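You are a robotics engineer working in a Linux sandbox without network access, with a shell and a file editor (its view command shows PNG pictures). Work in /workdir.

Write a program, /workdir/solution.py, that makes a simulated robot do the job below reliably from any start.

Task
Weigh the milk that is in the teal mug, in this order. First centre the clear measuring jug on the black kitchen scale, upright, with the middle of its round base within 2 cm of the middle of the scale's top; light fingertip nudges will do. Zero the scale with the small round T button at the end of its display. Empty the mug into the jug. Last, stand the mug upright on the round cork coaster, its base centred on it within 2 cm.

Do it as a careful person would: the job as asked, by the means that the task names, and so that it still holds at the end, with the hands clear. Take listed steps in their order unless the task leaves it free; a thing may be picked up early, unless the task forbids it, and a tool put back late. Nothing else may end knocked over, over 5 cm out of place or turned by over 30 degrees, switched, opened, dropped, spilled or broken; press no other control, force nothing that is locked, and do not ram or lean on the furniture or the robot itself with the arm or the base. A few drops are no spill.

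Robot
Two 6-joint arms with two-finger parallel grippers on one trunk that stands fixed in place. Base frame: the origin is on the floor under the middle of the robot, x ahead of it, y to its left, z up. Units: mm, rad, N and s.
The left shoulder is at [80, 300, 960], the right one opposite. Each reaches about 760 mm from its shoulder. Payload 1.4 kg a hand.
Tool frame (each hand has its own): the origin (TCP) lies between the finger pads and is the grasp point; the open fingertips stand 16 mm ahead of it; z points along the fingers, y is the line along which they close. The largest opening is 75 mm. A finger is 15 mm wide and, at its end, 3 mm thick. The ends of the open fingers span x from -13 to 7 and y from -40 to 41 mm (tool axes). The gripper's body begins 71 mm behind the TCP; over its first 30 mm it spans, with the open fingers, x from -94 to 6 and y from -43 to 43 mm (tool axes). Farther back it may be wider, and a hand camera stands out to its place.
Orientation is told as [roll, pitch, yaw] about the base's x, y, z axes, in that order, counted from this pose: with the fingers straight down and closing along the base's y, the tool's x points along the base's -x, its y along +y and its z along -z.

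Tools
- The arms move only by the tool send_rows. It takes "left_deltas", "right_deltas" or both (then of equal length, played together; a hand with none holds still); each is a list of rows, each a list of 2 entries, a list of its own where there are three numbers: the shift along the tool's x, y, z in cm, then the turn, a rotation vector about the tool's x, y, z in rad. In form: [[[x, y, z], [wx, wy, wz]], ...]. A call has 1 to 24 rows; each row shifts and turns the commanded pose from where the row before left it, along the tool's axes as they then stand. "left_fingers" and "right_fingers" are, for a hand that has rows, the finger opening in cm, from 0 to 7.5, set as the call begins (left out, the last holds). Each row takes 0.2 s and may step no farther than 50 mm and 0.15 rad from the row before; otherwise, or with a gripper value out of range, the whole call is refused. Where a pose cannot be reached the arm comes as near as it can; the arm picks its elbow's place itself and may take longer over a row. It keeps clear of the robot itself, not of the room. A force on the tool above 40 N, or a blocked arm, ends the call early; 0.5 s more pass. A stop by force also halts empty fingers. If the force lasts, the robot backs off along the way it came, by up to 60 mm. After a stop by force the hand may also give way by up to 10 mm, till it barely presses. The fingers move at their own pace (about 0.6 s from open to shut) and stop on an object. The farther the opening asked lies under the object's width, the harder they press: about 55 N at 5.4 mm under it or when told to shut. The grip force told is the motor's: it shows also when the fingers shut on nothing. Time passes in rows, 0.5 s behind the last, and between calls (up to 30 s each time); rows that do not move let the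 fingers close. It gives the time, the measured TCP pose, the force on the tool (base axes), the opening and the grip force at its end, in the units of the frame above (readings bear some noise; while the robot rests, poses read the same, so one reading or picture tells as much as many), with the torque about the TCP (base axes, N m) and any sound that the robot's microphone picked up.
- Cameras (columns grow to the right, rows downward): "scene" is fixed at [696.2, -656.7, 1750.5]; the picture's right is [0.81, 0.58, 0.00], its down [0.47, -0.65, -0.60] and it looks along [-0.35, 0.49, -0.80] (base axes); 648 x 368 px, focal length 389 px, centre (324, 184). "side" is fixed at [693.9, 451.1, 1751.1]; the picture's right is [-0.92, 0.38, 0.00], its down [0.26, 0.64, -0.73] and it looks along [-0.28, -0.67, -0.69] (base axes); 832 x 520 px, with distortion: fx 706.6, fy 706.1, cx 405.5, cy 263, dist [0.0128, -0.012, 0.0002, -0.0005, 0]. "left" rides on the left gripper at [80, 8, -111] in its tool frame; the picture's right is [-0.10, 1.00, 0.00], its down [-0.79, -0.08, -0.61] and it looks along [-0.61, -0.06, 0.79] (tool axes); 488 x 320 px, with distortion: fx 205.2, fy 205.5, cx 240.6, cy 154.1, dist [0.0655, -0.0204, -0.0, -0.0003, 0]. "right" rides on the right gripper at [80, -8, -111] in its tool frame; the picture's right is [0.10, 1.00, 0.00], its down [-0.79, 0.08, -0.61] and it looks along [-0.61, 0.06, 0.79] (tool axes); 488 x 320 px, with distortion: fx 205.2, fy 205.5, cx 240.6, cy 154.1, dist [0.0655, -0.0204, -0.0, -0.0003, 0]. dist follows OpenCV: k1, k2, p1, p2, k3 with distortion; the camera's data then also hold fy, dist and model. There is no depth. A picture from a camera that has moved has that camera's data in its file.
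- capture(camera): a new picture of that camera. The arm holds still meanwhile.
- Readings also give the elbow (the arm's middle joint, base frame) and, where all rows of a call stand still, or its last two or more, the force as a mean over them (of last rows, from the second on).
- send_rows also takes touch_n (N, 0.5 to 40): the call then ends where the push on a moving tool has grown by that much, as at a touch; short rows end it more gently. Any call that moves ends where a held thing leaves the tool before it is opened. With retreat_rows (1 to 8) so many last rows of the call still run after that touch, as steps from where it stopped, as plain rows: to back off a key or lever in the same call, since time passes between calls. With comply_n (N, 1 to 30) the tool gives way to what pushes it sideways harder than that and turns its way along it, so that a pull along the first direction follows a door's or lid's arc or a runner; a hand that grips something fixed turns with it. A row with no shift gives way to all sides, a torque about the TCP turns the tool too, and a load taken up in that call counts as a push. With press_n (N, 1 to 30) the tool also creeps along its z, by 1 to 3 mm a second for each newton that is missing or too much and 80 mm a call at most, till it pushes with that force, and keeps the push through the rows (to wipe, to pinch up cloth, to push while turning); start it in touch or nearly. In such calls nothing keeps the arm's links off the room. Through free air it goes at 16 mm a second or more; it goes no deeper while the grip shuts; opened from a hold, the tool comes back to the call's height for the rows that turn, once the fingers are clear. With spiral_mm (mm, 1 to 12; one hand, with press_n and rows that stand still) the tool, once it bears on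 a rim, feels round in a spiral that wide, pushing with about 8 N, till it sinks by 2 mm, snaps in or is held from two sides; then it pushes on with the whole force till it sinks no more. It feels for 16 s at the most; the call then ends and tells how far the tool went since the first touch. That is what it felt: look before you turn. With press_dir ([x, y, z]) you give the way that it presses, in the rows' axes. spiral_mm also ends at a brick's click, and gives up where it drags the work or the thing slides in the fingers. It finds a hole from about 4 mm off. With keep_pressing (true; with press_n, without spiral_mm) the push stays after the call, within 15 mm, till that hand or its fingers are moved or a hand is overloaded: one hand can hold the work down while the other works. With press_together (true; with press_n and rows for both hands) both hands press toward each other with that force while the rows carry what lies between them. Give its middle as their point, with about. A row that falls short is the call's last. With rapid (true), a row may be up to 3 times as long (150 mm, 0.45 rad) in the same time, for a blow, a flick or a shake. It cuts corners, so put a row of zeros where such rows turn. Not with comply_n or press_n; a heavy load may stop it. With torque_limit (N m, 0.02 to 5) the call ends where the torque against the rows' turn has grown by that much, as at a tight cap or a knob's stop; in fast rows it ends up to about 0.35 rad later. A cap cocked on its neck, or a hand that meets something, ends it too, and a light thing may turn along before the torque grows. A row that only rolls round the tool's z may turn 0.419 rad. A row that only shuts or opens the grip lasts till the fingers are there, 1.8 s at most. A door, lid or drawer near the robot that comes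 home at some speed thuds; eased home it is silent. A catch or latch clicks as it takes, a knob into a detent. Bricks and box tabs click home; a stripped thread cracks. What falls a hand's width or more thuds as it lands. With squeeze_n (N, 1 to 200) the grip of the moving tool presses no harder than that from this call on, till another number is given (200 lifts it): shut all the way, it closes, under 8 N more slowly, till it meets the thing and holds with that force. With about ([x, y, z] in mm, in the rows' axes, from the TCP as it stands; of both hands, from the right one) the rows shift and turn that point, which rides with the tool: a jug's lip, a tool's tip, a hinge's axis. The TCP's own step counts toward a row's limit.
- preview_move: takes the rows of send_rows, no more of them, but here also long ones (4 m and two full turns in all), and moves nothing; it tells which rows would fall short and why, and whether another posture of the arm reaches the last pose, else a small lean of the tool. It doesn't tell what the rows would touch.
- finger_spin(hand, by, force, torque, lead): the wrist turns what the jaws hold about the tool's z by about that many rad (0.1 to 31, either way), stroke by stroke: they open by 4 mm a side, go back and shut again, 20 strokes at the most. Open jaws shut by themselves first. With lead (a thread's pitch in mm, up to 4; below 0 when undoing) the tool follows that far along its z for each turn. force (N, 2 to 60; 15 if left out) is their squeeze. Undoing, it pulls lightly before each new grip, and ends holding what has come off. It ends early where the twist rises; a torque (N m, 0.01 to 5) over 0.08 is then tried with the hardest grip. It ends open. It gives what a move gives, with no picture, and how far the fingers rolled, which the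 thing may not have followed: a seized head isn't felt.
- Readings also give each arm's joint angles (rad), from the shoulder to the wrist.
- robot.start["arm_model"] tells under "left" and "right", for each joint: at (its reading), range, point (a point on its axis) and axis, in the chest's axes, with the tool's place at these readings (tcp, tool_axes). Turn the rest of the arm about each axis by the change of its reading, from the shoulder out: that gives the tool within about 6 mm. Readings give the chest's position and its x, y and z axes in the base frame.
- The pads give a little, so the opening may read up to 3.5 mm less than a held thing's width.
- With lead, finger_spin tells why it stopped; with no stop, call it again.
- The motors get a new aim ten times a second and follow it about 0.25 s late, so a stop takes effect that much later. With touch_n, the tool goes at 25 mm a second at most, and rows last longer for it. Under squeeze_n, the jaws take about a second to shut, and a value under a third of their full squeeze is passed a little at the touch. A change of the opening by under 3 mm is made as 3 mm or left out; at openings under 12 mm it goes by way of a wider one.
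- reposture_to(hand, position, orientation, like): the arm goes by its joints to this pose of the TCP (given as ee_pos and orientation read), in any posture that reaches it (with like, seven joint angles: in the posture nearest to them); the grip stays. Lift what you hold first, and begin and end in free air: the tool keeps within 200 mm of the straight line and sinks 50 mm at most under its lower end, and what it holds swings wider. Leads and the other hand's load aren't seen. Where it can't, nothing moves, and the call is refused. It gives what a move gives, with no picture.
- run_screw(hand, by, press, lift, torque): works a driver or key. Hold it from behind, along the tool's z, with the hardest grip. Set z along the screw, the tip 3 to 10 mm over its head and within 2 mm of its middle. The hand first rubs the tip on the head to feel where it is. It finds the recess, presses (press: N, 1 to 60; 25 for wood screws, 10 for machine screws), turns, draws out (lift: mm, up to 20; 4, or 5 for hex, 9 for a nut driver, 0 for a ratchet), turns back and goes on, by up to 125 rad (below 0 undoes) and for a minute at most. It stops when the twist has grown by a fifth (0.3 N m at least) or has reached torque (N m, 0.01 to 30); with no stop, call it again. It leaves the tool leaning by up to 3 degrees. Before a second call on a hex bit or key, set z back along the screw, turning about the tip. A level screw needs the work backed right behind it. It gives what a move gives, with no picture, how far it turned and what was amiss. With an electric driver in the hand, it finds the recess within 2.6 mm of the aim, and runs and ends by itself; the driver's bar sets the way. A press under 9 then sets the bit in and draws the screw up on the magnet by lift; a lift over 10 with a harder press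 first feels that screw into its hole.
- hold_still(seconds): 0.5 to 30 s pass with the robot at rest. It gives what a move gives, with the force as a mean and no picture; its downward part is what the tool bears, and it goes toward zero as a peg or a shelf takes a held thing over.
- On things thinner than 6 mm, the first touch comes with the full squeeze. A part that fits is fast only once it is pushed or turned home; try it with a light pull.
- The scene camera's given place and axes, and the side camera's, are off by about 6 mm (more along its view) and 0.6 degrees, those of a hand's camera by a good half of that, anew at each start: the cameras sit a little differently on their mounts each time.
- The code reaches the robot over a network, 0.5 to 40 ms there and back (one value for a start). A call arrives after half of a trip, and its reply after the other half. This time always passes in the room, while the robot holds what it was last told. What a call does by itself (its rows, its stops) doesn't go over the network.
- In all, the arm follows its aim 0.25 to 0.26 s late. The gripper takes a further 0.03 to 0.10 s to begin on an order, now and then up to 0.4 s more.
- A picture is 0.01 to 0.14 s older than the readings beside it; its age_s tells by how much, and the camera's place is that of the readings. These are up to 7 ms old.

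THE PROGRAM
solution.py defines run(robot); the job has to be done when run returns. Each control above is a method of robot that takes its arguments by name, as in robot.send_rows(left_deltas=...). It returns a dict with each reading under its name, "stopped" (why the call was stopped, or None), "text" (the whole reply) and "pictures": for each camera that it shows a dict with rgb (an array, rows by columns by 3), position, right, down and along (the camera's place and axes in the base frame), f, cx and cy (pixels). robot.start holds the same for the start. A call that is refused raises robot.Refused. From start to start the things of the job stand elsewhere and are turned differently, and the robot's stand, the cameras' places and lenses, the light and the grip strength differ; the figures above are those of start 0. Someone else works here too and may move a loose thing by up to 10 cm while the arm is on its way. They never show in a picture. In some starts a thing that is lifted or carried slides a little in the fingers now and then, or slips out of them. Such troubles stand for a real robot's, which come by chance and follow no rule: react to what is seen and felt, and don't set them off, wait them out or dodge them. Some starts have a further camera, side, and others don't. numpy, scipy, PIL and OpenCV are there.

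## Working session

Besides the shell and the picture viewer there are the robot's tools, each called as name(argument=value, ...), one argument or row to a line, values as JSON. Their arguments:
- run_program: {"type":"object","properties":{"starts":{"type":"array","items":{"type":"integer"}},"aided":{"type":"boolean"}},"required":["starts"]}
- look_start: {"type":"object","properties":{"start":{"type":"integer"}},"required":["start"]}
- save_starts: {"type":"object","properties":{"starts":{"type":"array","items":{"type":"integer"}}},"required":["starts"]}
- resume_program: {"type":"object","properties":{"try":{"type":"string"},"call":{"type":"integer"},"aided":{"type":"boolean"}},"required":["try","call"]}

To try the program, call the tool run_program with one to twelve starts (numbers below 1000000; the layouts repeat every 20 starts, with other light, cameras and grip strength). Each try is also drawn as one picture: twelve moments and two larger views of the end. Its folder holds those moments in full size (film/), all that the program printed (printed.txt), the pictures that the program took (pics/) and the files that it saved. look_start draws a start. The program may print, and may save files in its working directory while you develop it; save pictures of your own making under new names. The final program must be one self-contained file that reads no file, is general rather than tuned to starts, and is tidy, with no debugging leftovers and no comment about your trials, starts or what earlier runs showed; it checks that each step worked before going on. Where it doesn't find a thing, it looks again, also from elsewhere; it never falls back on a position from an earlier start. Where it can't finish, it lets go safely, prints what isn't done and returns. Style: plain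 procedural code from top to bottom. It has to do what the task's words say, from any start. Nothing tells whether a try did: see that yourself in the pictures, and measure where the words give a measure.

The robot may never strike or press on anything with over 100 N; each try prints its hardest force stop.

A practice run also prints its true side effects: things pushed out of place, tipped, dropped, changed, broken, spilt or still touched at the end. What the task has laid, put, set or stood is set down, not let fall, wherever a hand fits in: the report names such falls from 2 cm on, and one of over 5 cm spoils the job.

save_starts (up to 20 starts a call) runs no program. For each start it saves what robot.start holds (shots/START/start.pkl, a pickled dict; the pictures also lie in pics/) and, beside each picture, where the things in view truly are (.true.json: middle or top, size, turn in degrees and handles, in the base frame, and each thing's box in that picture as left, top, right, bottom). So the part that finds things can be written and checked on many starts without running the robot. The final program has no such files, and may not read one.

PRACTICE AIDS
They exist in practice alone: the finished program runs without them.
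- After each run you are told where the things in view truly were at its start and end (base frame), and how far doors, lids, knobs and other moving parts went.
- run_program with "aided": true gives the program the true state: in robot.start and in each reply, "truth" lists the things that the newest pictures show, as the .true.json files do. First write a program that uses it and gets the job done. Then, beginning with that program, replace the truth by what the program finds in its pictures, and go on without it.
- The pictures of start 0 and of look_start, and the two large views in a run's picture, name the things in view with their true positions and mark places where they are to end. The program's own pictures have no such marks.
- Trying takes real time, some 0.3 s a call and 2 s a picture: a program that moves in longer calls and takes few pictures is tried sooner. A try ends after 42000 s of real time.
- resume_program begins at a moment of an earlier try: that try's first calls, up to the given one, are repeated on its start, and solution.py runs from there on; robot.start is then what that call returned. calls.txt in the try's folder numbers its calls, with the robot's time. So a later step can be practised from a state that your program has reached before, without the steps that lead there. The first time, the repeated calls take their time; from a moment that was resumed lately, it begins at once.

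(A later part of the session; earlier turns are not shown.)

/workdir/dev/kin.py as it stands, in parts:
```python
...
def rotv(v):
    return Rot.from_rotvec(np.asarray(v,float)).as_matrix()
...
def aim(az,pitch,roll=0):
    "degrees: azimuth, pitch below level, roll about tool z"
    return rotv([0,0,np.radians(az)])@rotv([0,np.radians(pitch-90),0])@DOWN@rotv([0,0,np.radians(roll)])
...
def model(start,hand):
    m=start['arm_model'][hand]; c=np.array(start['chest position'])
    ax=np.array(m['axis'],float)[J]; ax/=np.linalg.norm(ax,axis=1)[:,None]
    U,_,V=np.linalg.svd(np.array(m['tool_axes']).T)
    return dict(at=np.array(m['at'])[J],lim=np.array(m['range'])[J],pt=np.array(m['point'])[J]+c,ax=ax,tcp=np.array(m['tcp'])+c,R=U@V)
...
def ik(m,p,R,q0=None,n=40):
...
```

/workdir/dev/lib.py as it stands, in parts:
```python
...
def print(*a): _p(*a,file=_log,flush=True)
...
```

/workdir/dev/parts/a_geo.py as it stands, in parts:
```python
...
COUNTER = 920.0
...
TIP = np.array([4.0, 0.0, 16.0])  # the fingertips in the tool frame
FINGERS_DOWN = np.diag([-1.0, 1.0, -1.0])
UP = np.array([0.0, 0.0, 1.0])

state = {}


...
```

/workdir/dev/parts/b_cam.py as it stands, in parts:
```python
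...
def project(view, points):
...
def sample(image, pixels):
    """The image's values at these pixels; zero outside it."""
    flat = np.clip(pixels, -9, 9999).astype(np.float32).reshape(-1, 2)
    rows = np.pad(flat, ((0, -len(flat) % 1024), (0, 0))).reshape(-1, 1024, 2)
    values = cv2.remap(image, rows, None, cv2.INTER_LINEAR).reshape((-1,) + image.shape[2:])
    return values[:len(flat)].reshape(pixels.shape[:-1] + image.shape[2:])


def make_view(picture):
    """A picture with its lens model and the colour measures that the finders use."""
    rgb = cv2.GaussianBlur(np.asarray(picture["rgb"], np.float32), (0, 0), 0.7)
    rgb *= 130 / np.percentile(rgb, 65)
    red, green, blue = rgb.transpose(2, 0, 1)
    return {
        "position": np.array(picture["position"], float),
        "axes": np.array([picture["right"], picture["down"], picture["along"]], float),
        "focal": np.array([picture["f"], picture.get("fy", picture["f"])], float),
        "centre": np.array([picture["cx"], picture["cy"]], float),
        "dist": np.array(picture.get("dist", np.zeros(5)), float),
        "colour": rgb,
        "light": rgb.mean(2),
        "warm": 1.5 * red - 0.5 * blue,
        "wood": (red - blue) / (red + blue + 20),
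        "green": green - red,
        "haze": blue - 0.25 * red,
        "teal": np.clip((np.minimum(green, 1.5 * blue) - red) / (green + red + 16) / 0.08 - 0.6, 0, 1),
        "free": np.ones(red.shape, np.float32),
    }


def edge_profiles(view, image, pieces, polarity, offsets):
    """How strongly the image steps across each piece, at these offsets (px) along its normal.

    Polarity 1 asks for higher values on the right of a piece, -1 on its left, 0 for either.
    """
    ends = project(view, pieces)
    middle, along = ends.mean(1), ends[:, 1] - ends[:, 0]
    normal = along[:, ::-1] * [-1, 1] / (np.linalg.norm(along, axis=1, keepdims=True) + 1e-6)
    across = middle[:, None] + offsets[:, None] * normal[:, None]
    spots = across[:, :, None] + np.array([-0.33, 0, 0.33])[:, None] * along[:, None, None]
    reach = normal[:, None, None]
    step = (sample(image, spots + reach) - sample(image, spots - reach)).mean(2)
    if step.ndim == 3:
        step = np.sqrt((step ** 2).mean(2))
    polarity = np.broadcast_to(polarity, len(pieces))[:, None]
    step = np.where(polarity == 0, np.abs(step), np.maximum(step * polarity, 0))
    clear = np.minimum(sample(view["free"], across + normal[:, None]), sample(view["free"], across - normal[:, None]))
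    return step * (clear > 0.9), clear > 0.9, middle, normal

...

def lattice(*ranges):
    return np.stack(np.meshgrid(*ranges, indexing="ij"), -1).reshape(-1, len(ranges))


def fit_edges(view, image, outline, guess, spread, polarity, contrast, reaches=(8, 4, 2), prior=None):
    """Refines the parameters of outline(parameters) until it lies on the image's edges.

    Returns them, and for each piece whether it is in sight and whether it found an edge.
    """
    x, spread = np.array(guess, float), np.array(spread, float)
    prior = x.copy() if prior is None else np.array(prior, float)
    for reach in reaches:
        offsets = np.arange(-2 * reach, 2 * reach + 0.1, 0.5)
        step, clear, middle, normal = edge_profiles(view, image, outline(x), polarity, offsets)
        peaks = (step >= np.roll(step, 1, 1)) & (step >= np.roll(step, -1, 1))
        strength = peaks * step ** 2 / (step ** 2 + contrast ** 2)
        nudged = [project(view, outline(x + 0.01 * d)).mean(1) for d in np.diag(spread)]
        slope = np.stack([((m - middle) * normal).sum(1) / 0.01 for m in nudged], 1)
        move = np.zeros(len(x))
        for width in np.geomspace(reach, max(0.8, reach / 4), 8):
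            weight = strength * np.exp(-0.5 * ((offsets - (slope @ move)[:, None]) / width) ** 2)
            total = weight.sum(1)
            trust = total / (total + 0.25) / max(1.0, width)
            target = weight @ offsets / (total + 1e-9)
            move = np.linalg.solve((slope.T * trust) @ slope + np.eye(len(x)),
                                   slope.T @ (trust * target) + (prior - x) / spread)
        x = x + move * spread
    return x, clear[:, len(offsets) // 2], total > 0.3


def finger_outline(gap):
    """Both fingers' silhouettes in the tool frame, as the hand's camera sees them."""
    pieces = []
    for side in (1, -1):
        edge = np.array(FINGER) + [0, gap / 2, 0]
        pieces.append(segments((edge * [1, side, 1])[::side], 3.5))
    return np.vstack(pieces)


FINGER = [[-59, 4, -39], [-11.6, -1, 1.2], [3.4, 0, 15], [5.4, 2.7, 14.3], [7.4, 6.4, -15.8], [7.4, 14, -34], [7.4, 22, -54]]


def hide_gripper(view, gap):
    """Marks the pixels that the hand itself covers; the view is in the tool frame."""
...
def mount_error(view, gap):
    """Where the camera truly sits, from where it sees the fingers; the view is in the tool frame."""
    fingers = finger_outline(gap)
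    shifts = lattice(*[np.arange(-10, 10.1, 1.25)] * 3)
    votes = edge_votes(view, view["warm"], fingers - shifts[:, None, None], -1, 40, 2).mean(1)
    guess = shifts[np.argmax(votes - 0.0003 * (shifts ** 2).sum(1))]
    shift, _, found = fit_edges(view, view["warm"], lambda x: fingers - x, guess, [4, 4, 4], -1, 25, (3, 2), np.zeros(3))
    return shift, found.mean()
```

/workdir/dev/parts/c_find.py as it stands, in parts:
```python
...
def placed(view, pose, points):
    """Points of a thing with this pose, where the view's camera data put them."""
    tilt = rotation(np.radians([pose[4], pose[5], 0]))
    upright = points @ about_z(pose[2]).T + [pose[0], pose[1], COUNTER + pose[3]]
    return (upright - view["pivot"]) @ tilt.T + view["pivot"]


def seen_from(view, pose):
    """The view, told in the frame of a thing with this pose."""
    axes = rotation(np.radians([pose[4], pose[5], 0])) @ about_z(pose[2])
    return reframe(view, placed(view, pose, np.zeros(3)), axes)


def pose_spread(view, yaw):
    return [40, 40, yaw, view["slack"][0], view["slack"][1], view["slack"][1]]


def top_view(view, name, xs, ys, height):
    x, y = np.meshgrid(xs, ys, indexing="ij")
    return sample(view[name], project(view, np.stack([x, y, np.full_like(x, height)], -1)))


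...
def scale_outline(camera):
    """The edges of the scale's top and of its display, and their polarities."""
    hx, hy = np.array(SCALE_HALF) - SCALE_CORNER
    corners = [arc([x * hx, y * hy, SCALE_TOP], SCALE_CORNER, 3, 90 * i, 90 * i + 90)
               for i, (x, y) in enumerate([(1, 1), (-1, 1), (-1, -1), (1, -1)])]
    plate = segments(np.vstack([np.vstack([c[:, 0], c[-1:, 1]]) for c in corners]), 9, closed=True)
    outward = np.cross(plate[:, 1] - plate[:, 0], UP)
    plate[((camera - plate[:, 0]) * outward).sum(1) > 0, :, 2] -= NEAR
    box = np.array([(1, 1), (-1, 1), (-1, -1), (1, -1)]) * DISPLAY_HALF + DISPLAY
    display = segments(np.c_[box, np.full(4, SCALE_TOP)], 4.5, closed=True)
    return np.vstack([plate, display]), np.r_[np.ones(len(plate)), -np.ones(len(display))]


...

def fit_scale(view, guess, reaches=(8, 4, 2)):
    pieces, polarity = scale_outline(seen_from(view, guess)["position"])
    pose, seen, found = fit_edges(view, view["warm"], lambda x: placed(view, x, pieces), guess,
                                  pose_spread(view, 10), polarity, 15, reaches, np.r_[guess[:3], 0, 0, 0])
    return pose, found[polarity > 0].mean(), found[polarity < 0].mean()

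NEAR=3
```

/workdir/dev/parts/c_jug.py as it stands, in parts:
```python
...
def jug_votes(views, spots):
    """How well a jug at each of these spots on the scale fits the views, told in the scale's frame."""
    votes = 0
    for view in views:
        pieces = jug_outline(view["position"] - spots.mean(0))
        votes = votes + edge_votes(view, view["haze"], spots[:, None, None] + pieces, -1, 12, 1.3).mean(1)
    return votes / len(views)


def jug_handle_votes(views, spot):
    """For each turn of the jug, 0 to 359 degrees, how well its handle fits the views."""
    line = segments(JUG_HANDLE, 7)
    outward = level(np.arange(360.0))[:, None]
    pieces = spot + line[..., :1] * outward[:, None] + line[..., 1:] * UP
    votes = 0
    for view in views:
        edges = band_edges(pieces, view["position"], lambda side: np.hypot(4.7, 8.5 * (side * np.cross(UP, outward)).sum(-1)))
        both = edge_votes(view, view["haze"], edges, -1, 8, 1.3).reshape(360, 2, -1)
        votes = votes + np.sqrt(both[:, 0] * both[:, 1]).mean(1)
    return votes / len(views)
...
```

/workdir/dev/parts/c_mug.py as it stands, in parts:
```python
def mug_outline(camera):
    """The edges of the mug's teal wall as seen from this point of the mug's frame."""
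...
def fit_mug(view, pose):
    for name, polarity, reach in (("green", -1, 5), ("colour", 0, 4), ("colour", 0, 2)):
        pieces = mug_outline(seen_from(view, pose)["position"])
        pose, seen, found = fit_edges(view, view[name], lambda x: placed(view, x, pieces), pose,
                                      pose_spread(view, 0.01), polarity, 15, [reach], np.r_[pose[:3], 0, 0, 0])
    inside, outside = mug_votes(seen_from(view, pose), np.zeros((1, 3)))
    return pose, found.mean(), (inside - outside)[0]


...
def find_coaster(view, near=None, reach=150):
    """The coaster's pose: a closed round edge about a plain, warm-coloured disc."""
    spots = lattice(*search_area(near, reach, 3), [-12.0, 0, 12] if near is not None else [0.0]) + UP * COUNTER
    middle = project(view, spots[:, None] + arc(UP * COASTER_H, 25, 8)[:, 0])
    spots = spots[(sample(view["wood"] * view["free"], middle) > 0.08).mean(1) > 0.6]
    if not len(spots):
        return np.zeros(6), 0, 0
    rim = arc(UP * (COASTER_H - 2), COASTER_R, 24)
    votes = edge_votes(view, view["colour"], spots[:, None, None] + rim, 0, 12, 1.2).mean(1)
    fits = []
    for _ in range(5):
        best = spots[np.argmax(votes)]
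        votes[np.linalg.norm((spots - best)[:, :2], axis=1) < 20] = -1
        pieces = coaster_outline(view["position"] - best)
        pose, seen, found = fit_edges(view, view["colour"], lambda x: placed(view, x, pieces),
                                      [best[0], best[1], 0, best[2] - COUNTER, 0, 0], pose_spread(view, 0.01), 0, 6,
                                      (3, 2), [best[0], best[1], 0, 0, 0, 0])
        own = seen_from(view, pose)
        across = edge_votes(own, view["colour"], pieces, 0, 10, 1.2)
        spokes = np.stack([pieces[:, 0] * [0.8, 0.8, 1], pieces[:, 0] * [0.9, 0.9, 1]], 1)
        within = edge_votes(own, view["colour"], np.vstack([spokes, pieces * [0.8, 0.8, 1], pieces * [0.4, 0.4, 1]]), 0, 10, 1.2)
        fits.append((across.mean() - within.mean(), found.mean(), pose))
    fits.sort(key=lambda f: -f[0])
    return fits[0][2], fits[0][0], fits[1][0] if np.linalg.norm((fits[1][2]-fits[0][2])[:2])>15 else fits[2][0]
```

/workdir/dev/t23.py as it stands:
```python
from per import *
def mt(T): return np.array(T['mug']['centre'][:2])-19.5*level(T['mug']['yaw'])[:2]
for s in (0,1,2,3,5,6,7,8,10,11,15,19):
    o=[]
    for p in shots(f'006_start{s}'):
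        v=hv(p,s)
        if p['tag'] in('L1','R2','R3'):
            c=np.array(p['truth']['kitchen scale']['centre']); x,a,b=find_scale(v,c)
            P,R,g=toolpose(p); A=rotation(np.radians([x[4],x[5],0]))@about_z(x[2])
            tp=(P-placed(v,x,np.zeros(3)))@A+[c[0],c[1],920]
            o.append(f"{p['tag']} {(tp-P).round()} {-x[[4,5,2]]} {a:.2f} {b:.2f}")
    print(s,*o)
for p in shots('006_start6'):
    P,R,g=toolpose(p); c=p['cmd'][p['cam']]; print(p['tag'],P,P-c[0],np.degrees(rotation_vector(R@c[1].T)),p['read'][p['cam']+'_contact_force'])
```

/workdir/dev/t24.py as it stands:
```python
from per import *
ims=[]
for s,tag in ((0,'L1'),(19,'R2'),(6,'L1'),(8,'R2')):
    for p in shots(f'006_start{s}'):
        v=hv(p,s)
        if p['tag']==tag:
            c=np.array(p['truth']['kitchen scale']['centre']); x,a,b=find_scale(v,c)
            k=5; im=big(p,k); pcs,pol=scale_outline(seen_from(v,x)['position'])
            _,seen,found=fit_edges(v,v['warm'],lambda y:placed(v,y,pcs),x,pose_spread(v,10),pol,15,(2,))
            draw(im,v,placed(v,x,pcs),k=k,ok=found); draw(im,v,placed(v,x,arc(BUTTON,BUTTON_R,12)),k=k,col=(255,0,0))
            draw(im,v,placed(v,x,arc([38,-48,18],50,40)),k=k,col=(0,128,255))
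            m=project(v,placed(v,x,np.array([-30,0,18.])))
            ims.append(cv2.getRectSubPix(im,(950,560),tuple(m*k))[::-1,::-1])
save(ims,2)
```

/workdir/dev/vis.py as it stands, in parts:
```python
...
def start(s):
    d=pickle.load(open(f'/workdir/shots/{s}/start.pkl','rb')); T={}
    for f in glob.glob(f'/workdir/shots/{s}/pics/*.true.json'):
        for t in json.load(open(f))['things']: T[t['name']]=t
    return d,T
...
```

View /tmp/a.png

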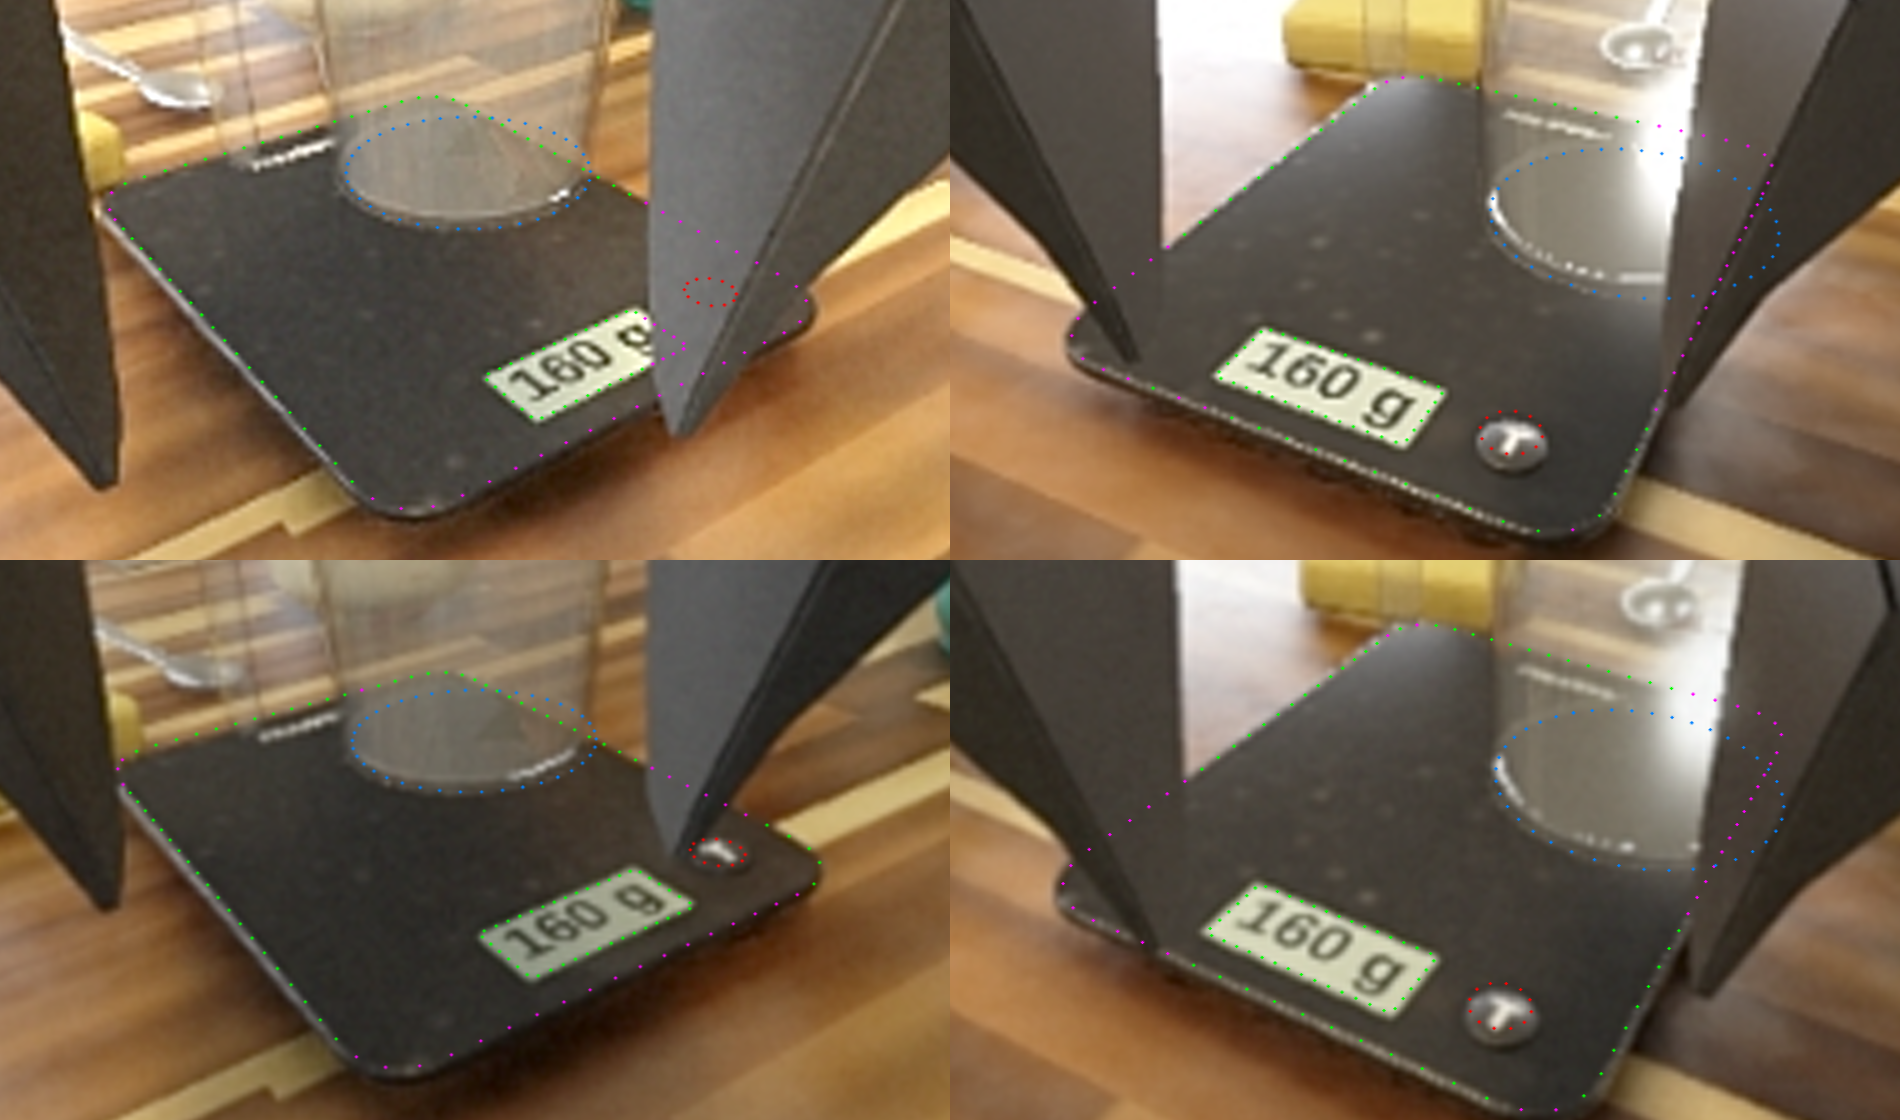

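```bash
cd /workdir/dev; python3 - <<'E'
import re
p='parts/b_cam.py'; s=open(p).read()
a=s.index('def make_view'); b=s.index('def lattice')
s=s[:a]+'''def make_view(picture):
    """A picture with its lens model and the colour measures that the finders use."""
    rgb = cv2.GaussianBlur(np.asarray(picture["rgb"], np.float32), (0, 0), 0.7)
    rgb *= 130 / np.percentile(rgb, 65)
    red, green, blue = rgb.transpose(2, 0, 1)
    return {
        "position": np.array(picture["position"], float),
        "axes": np.array([picture["right"], picture["down"], picture["along"]], float),
        "focal": np.array([picture["f"], picture.get("fy", picture["f"])], float),
        "centre": np.array([picture["cx"], picture["cy"]], float),
        "dist": np.array(picture.get("dist", np.zeros(5)), float),
        "colour": rgb,
        "light": rgb.mean(2),
        "wood": (red - blue) / (red + blue + 20),
        "teal": np.clip((np.minimum(green, 1.5 * blue) - red) / (green + red + 16) / 0.08 - 0.6, 0, 1),
        "free": np.ones(red.shape, np.float32),
    }


def colour_step(view, spots, reach):
    """The change of colour across these pixels, and whether the hand leaves both sides in sight."""
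    clear = np.minimum(sample(view["free"], spots + reach), sample(view["free"], spots - reach)) > 0.9
    return sample(view["colour"], spots + reach) - sample(view["colour"], spots - reach), clear


def step_size(step, tint):
    """How much of a colour step goes the way of the tint; with no tint, any change counts."""
    return np.sqrt((step ** 2).mean(-1)) if tint is None else np.maximum((step * tint).sum(-1), 0)


def piece_frames(view, pieces):
    """Each piece's middle in the picture, its extent, and the unit normal toward its right side."""
    ends = project(view, pieces)
    along = ends[..., 1, :] - ends[..., 0, :]
    return ends.mean(-2), along, along[..., ::-1] * [-1, 1] / (np.linalg.norm(along, axis=-1, keepdims=True) + 1e-6)


def edge_votes(view, pieces, tint, contrast, half=1.5):
    """From 0 to 1, how well each piece lies on an edge with more of the tint on its right."""
    middle, _, normal = piece_frames(view, pieces)
    step, clear = colour_step(view, middle, half * normal)
    size = step_size(step, tint)
    return clear * size / (size + contrast)


'''+s[b:]
a=s.index('def fit_edges'); b=s.index('def finger_outline')
s=s[:a]+'''def fit_edges(view, outline, guess, prior, spread, tint, contrast, reaches):
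    """Refines the parameters of outline(parameters) until it lies on the picture's edges.

    Returns them, and for each piece whether it found an edge.
    """
    x, spread = np.array(guess, float), np.array(spread, float)
    tint = None if tint is None else np.reshape(tint, (-1, 1, 3))
    for reach in reaches:
        offsets = np.arange(-2 * reach, 2 * reach + 0.1, 0.5)
        middle, along, normal = piece_frames(view, outline(x))
        spots = middle[:, None] + offsets[:, None] * normal[:, None]
        step, clear = colour_step(view, spots + np.multiply.outer([-0.33, 0, 0.33], along[:, None]), normal[:, None])
        size = step_size(step.mean(0), tint) * clear[1]
        peaks = (size >= np.roll(size, 1, 1)) & (size >= np.roll(size, -1, 1))
        strength = peaks * size ** 2 / (size ** 2 + contrast ** 2)
        nudged = [project(view, outline(x + 0.01 * d)).mean(1) for d in np.diag(spread)]
        slope = np.stack([((m - middle) * normal).sum(1) / 0.01 for m in nudged], 1)
        move = np.zeros(len(x))
        for width in np.geomspace(reach, max(0.8, reach / 4), 8):
            weight = strength * np.exp(-0.5 * ((offsets - (slope @ move)[:, None]) / width) ** 2)
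            total = weight.sum(1)
            trust = total / (total + 0.25) / max(1.0, width)
            target = weight @ offsets / (total + 1e-9)
            move = np.linalg.solve((slope.T * trust) @ slope + np.eye(len(x)),
                                   slope.T @ (trust * target) + (prior - x) / spread)
        x = x + move * spread
    return x, total > 0.3


'''+s[b:]
s=s.replace('''FINGER = [[-59, 4, -39], [-11.6, -1, 1.2], [3.4, 0, 15], [5.4, 2.7, 14.3], [7.4, 6.4, -15.8], [7.4, 14, -34], [7.4, 22, -54]]


''','')
s=s.replace('edge_votes(view, view["warm"], fingers - shifts[:, None, None], -1, 40, 2)','edge_votes(view, fingers - shifts[:, None, None], -WARM, 40, 2)')
s=s.replace('shift, _, found = fit_edges(view, view["warm"], lambda x: fingers - x, guess, [4, 4, 4], -1, 25, (3, 2), np.zeros(3))','shift, found = fit_edges(view, lambda x: fingers - x, guess, np.zeros(3), [4, 4, 4], -WARM, 25, (3, 2))')
open(p,'w').write(s)
p='parts/a_geo.py'; s=open(p).read()
s=s.replace('''FINGERS_DOWN =''','''FINGER = [[-59, 4, -39], [-11.6, -1, 1.2], [3.4, 0, 15], [5.4, 2.7, 14.3], [7.4, 6.4, -15.8], [7.4, 14, -34], [7.4, 22, -54]]
FINGERS_DOWN =''')
s=s.replace('''
state = {}''','''
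# Weights of red, green and blue that tell one surface from another.
LIGHT, WARM, WOOD, TEAL, HAZE = np.array([[1, 1, 1], [4.5, 0, -1.5], [6, 0, -6.6], [-3, 3, 0], [-0.75, 0, 3]]) / 3

state = {}''')
open(p,'w').write(s)

p='parts/c_find.py'; s=open(p).read()
a=s.index('def pose_spread'); b=s.index('def top_view')
s=s[:a]+'''def fit_pose(view, pieces, guess, tint, contrast, reaches, turn=0.01):
    """Refines a pose until these pieces of the thing's outline lie on edges."""
    height, tilt = view["slack"]
    return fit_edges(view, lambda pose: placed(view, pose, pieces), guess, np.r_[guess[:3], 0, 0, 0],
                     [40, 40, turn, height, tilt, tilt], tint, contrast, reaches)


'''+s[b:]
s=s.replace("and their polarities","and the tint on the outside of each")
s=s.replace("return np.vstack([plate, display]), np.r_[np.ones(len(plate)), -np.ones(len(display))]","return np.vstack([plate, display]), np.array([WOOD] * len(plate) + [-LIGHT] * len(display))")
a=s.index('def fit_scale')
s=s[:a]+'''def fit_scale(view, guess, reaches=(8, 4, 2)):
    pieces, tints = scale_outline(seen_from(view, guess)["position"])
    pose, found = fit_pose(view, pieces, guess, tints, 12, reaches, 10)
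    return pose, found[tints[:, 0] > 0].mean(), found[tints[:, 0] < 0].mean()

NEAR=5
'''
open(p,'w').write(s)

p='parts/c_mug.py'; s=open(p).read()
s=s.replace('''    for name, polarity, reach in (("green", -1, 5), ("colour", 0, 4), ("colour", 0, 2)):
        pieces = mug_outline(seen_from(view, pose)["position"])
        pose, seen, found = fit_edges(view, view[name], lambda x: placed(view, x, pieces), pose,
                                      pose_spread(view, 0.01), polarity, 15, [reach], np.r_[pose[:3], 0, 0, 0])
''','''    for tint, reach in ((-TEAL, 5), (None, 4), (None, 2)):
        pose, found = fit_pose(view, mug_outline(seen_from(view, pose)["position"]), pose, tint, 15, [reach])
''')
s=s.replace('edge_votes(view, view["colour"], spots[:, None, None] + rim, 0, 12, 1.2)','edge_votes(view, spots[:, None, None] + rim, None, 12, 1.2)')
s=s.replace('''        pose, seen, found = fit_edges(view, view["colour"], lambda x: placed(view, x, pieces),
                                      [best[0], best[1], 0, best[2] - COUNTER, 0, 0], pose_spread(view, 0.01), 0, 6,
                                      (3, 2), [best[0], best[1], 0, 0, 0, 0])
''','''        pose, found = fit_pose(view, pieces, [best[0], best[1], 0, best[2] - COUNTER, 0, 0], None, 6, (3, 2))
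''')
s=s.replace('edge_votes(own, view["colour"], pieces, 0, 10, 1.2)','edge_votes(own, pieces, None, 10, 1.2)')
s=s.replace('edge_votes(own, view["colour"], np.vstack([spokes, pieces * [0.8, 0.8, 1], pieces * [0.4, 0.4, 1]]), 0, 10, 1.2)','edge_votes(own, np.vstack([spokes, pieces * [0.8, 0.8, 1], pieces * [0.4, 0.4, 1]]), None, 10, 1.2)')
open(p,'w').write(s)
p='parts/c_jug.py'; s=open(p).read()
s=s.replace('edge_votes(view, view["haze"], spots[:, None, None] + pieces, -1, 12, 1.3)','edge_votes(view, spots[:, None, None] + pieces, -HAZE, 12, 1.3)')
s=s.replace('edge_votes(view, view["haze"], edges, -1, 8, 1.3)','edge_votes(view, edges, -HAZE, 8, 1.3)')
open(p,'w').write(s)
E
sed -i "s/in('L1','R2','R3')/in('L1','R2')/; /^for p in shots('006_start6')/,\$d" t23.py
sed -i "s/_,seen,found=fit_edges.*/_,found=fit_pose(v,pcs,x,pol,12,(2,),10)/" t24.py
python3 t23.py; python3 t24.py
```

```text
0 L1 [-1. 11. -5.] [1.8 2.3 1.3] 0.71 0.75 R2 [-4. -4. -6.] [1.4 1.1 0.6] 0.44 0.93
1 L1 [-1.  8. -4.] [ 2.6 -0.  -0.8] 0.68 0.85 R2 [-3. -5. -3.] [-1.1  0.6 -2.2] 0.55 0.95
2 L1 [-5.  9. -6.] [1.3 2.  2.2] 0.70 0.80 R2 [ 14. -13.  -7.] [ 1.8  5.7 -1. ] 0.46 0.60
3 L1 [-5. -1. -4.] [-1.7 -0.5  1.6] 0.73 0.95 R2 [-4.  1. -1.] [ 2.8 -0.2 -0.5] 0.43 1.00
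5 L1 [15.  4.  5.] [ 1.9 -0.7 -6.9] 0.52 0.45 R2 [-1. -3. -2.] [-0.7 -0.7  4.2] 0.48 1.00
6 L1 [-5. -1. -1.] [-0.4 -2.3  3.3] 0.77 1.00 R2 [10.  1. -1.] [ 1.7 -1.3 -0.1] 0.58 0.53
7 L1 [ -1.  10. -10.] [ 2.4  2.5 -0.6] 0.71 0.85 R2 [-1. -8. -5.] [-1.3  2.7  3.4] 0.49 1.00
8 L1 [ 0.  5. -4.] [ 5.  -1.6 -1.7] 0.64 0.80 R2 [-3.  1. -2.] [-0.6 -1.   0.6] 0.46 1.00
10 L1 [16. -7.  2.] [ 2.1 -2.4 -5.4] 0.42 0.25 R2 [23. -8. -6.] [4.3 4.5 7.7] 0.32 0.75
11 L1 [-3.  5. -4.] [1.2 0.2 1.1] 0.69 0.88 R2 [-3. -5. -4.] [-0.9  0.3  1.7] 0.43 1.00
15 L1 [-4.  1. -7.] [-1. -0. -0.] 0.69 1.00 R2 [15. -4. -5.] [3.  0.7 3.3] 0.43 0.62
19 L1 [-5. -2. -3.] [-0.5 -1.8  1.8] 0.70 0.90 R2 [-6.  3. -2.] [ 1.6 -0.7 -1. ] 0.43 1.00
```

View /tmp/a.png

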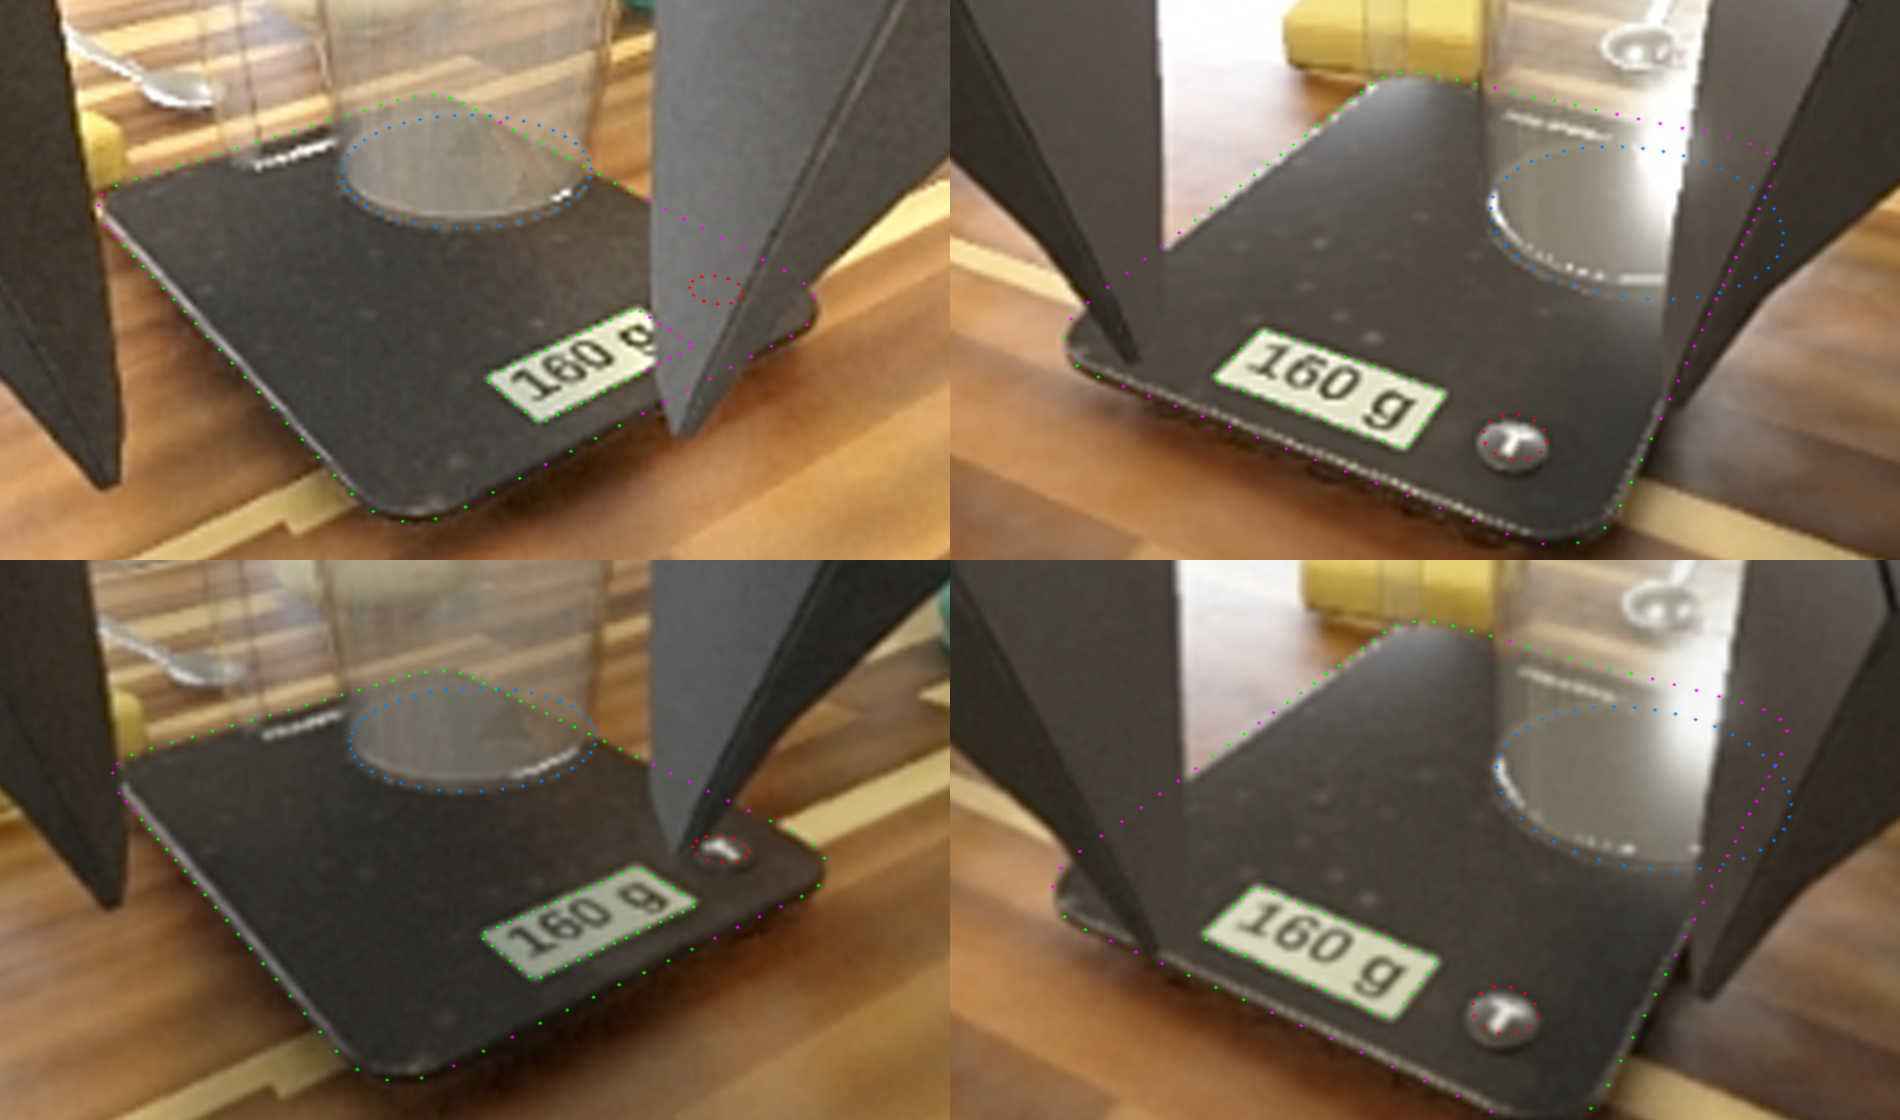

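```bash
cd /workdir/dev; cat > t25.py <<'E'
import pickle,numpy as np
from kin import *
from vis import start
d,T=start(0)
M={h:model(d,h) for h in('left','right')}
def lv(a): return np.array([np.cos(np.radians(a)),np.sin(np.radians(a)),0])
def maxp(h,f):
    o=[]
    for b in range(20,75,5):
        p,R=f(b); q,e,mg=ik(M[h],p,R,[-.2,.7,1.2,.5,1.57+np.radians(0),0],80)
        if e<1 and mg>.06 and q[2]>.3: o.append(b)
    return f'{o[0]}-{o[-1]}' if o else '  -  '
print('jug handle side pinch az -90 -80 -70 -60 -45')
for sc in ([500,-50],[500,0],[500,-150],[550,-100],[600,-50],[650,0]):
  for z in (990,):
    j=np.r_[sc,z]+[38,-48+95,0]; k=np.r_[sc,z]+[0,95,0]
    print(sc,'L',[maxp('left',lambda b:(j,aim(az,b))) for az in(-90,-80,-70,-60,-45)],[maxp('left',lambda b:(k,aim(az,b))) for az in(-90,-80,-70,-60,-45)])
print([start(s)[0]['chest position'] for s in range(0,40,3)])
E
python3 t25.py
```

```text
jug handle side pinch az -90 -80 -70 -60 -45
[500, -50] L ['20-35', '20-45', '20-50', '20-50', '20-55'] ['20-50', '20-60', '20-60', '20-65', '20-65']
[500, 0] L ['20-40', '20-50', '20-55', '20-55', '20-60'] ['20-55', '20-60', '20-65', '20-70', '20-70']
[500, -150] L ['20-25', '20-30', '20-35', '20-40', '20-40'] ['20-40', '20-45', '20-50', '20-50', '20-55']
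[550, -100] L ['  -  ', '20-25', '20-30', '20-35', '20-40'] ['20-30', '20-40', '20-45', '20-50', '20-50']
[600, -50] L ['  -  ', '  -  ', '20-20', '20-30', '20-35'] ['  -  ', '20-25', '20-35', '20-40', '20-45']
[650, 0] L ['  -  ', '  -  ', '  -  ', '20-20', '20-25'] ['  -  ', '  -  ', '20-25', '20-30', '20-40']
[[0.0, 0.1, 960.0], [-0.1, -0.0, 959.9], [-0.2, 0.0, 960.0], [-0.0, 0.2, 959.9], [-0.1, -0.0, 960.0], [0.1, 0.2, 960.0], [0.0, 0.0, 960.0], [-0.2, -0.1, 960.0], [0.1, -0.1, 960.1], [-0.0, -0.1, 960.2], [-0.2, -0.2, 960.2], [0.1, -0.1, 960.0], [-0.0, 0.1, 960.0], [0.1, 0.1, 959.8]]
```

```bash
cd /workdir/dev; cat > t26.py <<'E'
import pickle,numpy as np
from kin import *
from vis import start
d,T=start(0); m=model(d,'right')
def lv(a): return np.array([np.cos(np.radians(a)),np.sin(np.radians(a)),0])
def box(x,y,z,n=5): return np.array([[a,b,c] for a in np.linspace(*x,n) for b in np.linspace(*y,n) for c in np.linspace(*z,2)])
HAND=np.vstack([box((-94,8),(-55,55),(-101,-71)),box((60,100),(-28,12),(-131,-91),3),box((-80,30),(-40,40),(-190,-130),4),np.linspace([7,0,-70],[7,0,16],6),np.linspace([-94,0,-70],[0,0,16],6)])
MUG=np.array([39*lv(a)+[0,0,z] for a in range(0,360,20) for z in (0,24,48,72,95)])
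def clear(P,jug):
    r=np.hypot(*(P[:,:2]-jug).T); h=P[:,2]-1083
    return np.minimum(np.where((r>62)&(h>0),np.hypot(r-62,h),np.maximum(r-62,h)),P[:,2]-938).min()
def path(jug,beta,yaw,phi,hd,ths=(30,45,60,75,90,100,110)):
    Rg=aim(0,beta); tcp=np.array([20/np.tan(np.radians(beta))/2,-37,75])-Rg@[4,0,16]
    l=lv(phi); lip=l*39+[0,0,95]; H=np.array([r*lv(hd)+[0,0,z] for r,z in((55,85),(72,78),(75,60),(72,32))])
    Y=rotv([0,0,np.radians(yaw)]); ax=np.cross([0,0,1],l); q=None; mgs=[]; cl=[]; cm=[]
    for th in ths:
        Q=Y@rotv(ax*np.radians(th)); L=Y@l
        back=25; t=np.radians(th)
        hgt=22+max(0,min(95*np.cos(t),(60-back)/np.tan(t)))
        P=np.r_[jug,1083+hgt]-L*back; p=P+Q@(tcp-lip)
        q,e,mg=ik(m,p,Q@Rg,q,80)
        mgs.append(min(mg,q[2]-.24) if e<1 else -1)
        if e>1: q=None
        cl.append(clear(HAND@(Q@Rg).T+p,jug)); cm.append(clear((np.vstack([MUG,H])-lip)@Q.T+P,jug))
    return min(mgs),min(cl),min(cm)
for jug in ([650,0],[600,-50],[500,-50],[500,-150],[500,0]):
  for beta in (30,37,45):
    res=[]
    for yaw in range(-20,100,10):
        for phi in (45,60,75,90):
            o=path(np.array(jug,float),beta,yaw,phi,135); 
            if o[1]>12: res.append((o[0],yaw,phi,o[1],o[2]))
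    res.sort(reverse=True)
    print(jug,beta,[(round(float(r[0]),2),r[1],r[2],int(r[3]),int(r[4])) for r in res[:5]])
E
python3 t26.py
```

```text
[650, 0] 30 [(-1.0, 90, 90, 13, 10), (-1.0, 90, 75, 19, 10), (-1.0, 90, 60, 27, 10), (-1.0, 90, 45, 32, 10), (-1.0, 80, 90, 13, 10)]
[650, 0] 37 [(-1.0, 90, 90, 12, 10), (-1.0, 90, 75, 16, 10), (-1.0, 90, 60, 21, 10), (-1.0, 90, 45, 26, 10), (-1.0, 80, 90, 12, 10)]
[650, 0] 45 [(-1.0, 90, 90, 12, 10), (-1.0, 90, 75, 13, 10), (-1.0, 90, 60, 15, 10), (-1.0, 90, 45, 18, 10), (-1.0, 80, 90, 12, 10)]
[600, -50] 30 [(-1.0, 90, 90, 13, 10), (-1.0, 90, 75, 19, 10), (-1.0, 90, 60, 27, 10), (-1.0, 90, 45, 32, 10), (-1.0, 80, 90, 13, 10)]
[600, -50] 37 [(-1.0, 90, 90, 12, 10), (-1.0, 90, 75, 16, 10), (-1.0, 90, 60, 21, 10), (-1.0, 90, 45, 26, 10), (-1.0, 80, 90, 12, 10)]
[600, -50] 45 [(-1.0, 90, 90, 12, 10), (-1.0, 90, 75, 13, 10), (-1.0, 90, 60, 15, 10), (-1.0, 90, 45, 18, 10), (-1.0, 80, 90, 12, 10)]
[500, -50] 30 [(0.21, 20, 75, 19, 10), (0.17, 60, 90, 13, 10), (0.14, 30, 75, 19, 10), (0.13, 50, 90, 13, 10), (0.11, 40, 75, 19, 10)]
[500, -50] 37 [(0.04, 40, 90, 12, 10), (-1.0, 90, 90, 12, 10), (-1.0, 90, 75, 16, 10), (-1.0, 90, 60, 21, 10), (-1.0, 90, 45, 26, 10)]
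[500, -50] 45 [(-1.0, 90, 90, 12, 10), (-1.0, 90, 75, 13, 10), (-1.0, 90, 60, 15, 10), (-1.0, 90, 45, 18, 10), (-1.0, 80, 90, 12, 10)]
[500, -150] 30 [(0.29, 30, 60, 27, 10), (0.22, 60, 90, 13, 10), (0.2, 10, 75, 19, 10), (0.19, 40, 60, 27, 10), (0.17, 50, 90, 13, 10)]
[500, -150] 37 [(0.16, 50, 90, 12, 10), (0.1, 40, 90, 12, 10), (0.04, 40, 75, 16, 10), (0.03, 30, 90, 12, 10), (0.03, 30, 75, 16, 10)]
[500, -150] 45 [(-1.0, 90, 90, 12, 10), (-1.0, 90, 75, 13, 10), (-1.0, 90, 60, 15, 10), (-1.0, 90, 45, 18, 10), (-1.0, 80, 90, 12, 10)]
[500, 0] 30 [(0.11, 50, 90, 13, 10), (0.06, 40, 90, 13, 10), (0.0, 30, 90, 13, 10), (-1.0, 90, 90, 13, 10), (-1.0, 90, 75, 19, 10)]
[500, 0] 37 [(-1.0, 90, 90, 12, 10), (-1.0, 90, 75, 16, 10), (-1.0, 90, 60, 21, 10), (-1.0, 90, 45, 26, 10), (-1.0, 80, 90, 12, 10)]
[500, 0] 45 [(-1.0, 90, 90, 12, 10), (-1.0, 90, 75, 13, 10), (-1.0, 90, 60, 15, 10), (-1.0, 90, 45, 18, 10), (-1.0, 80, 90, 12, 10)]
```

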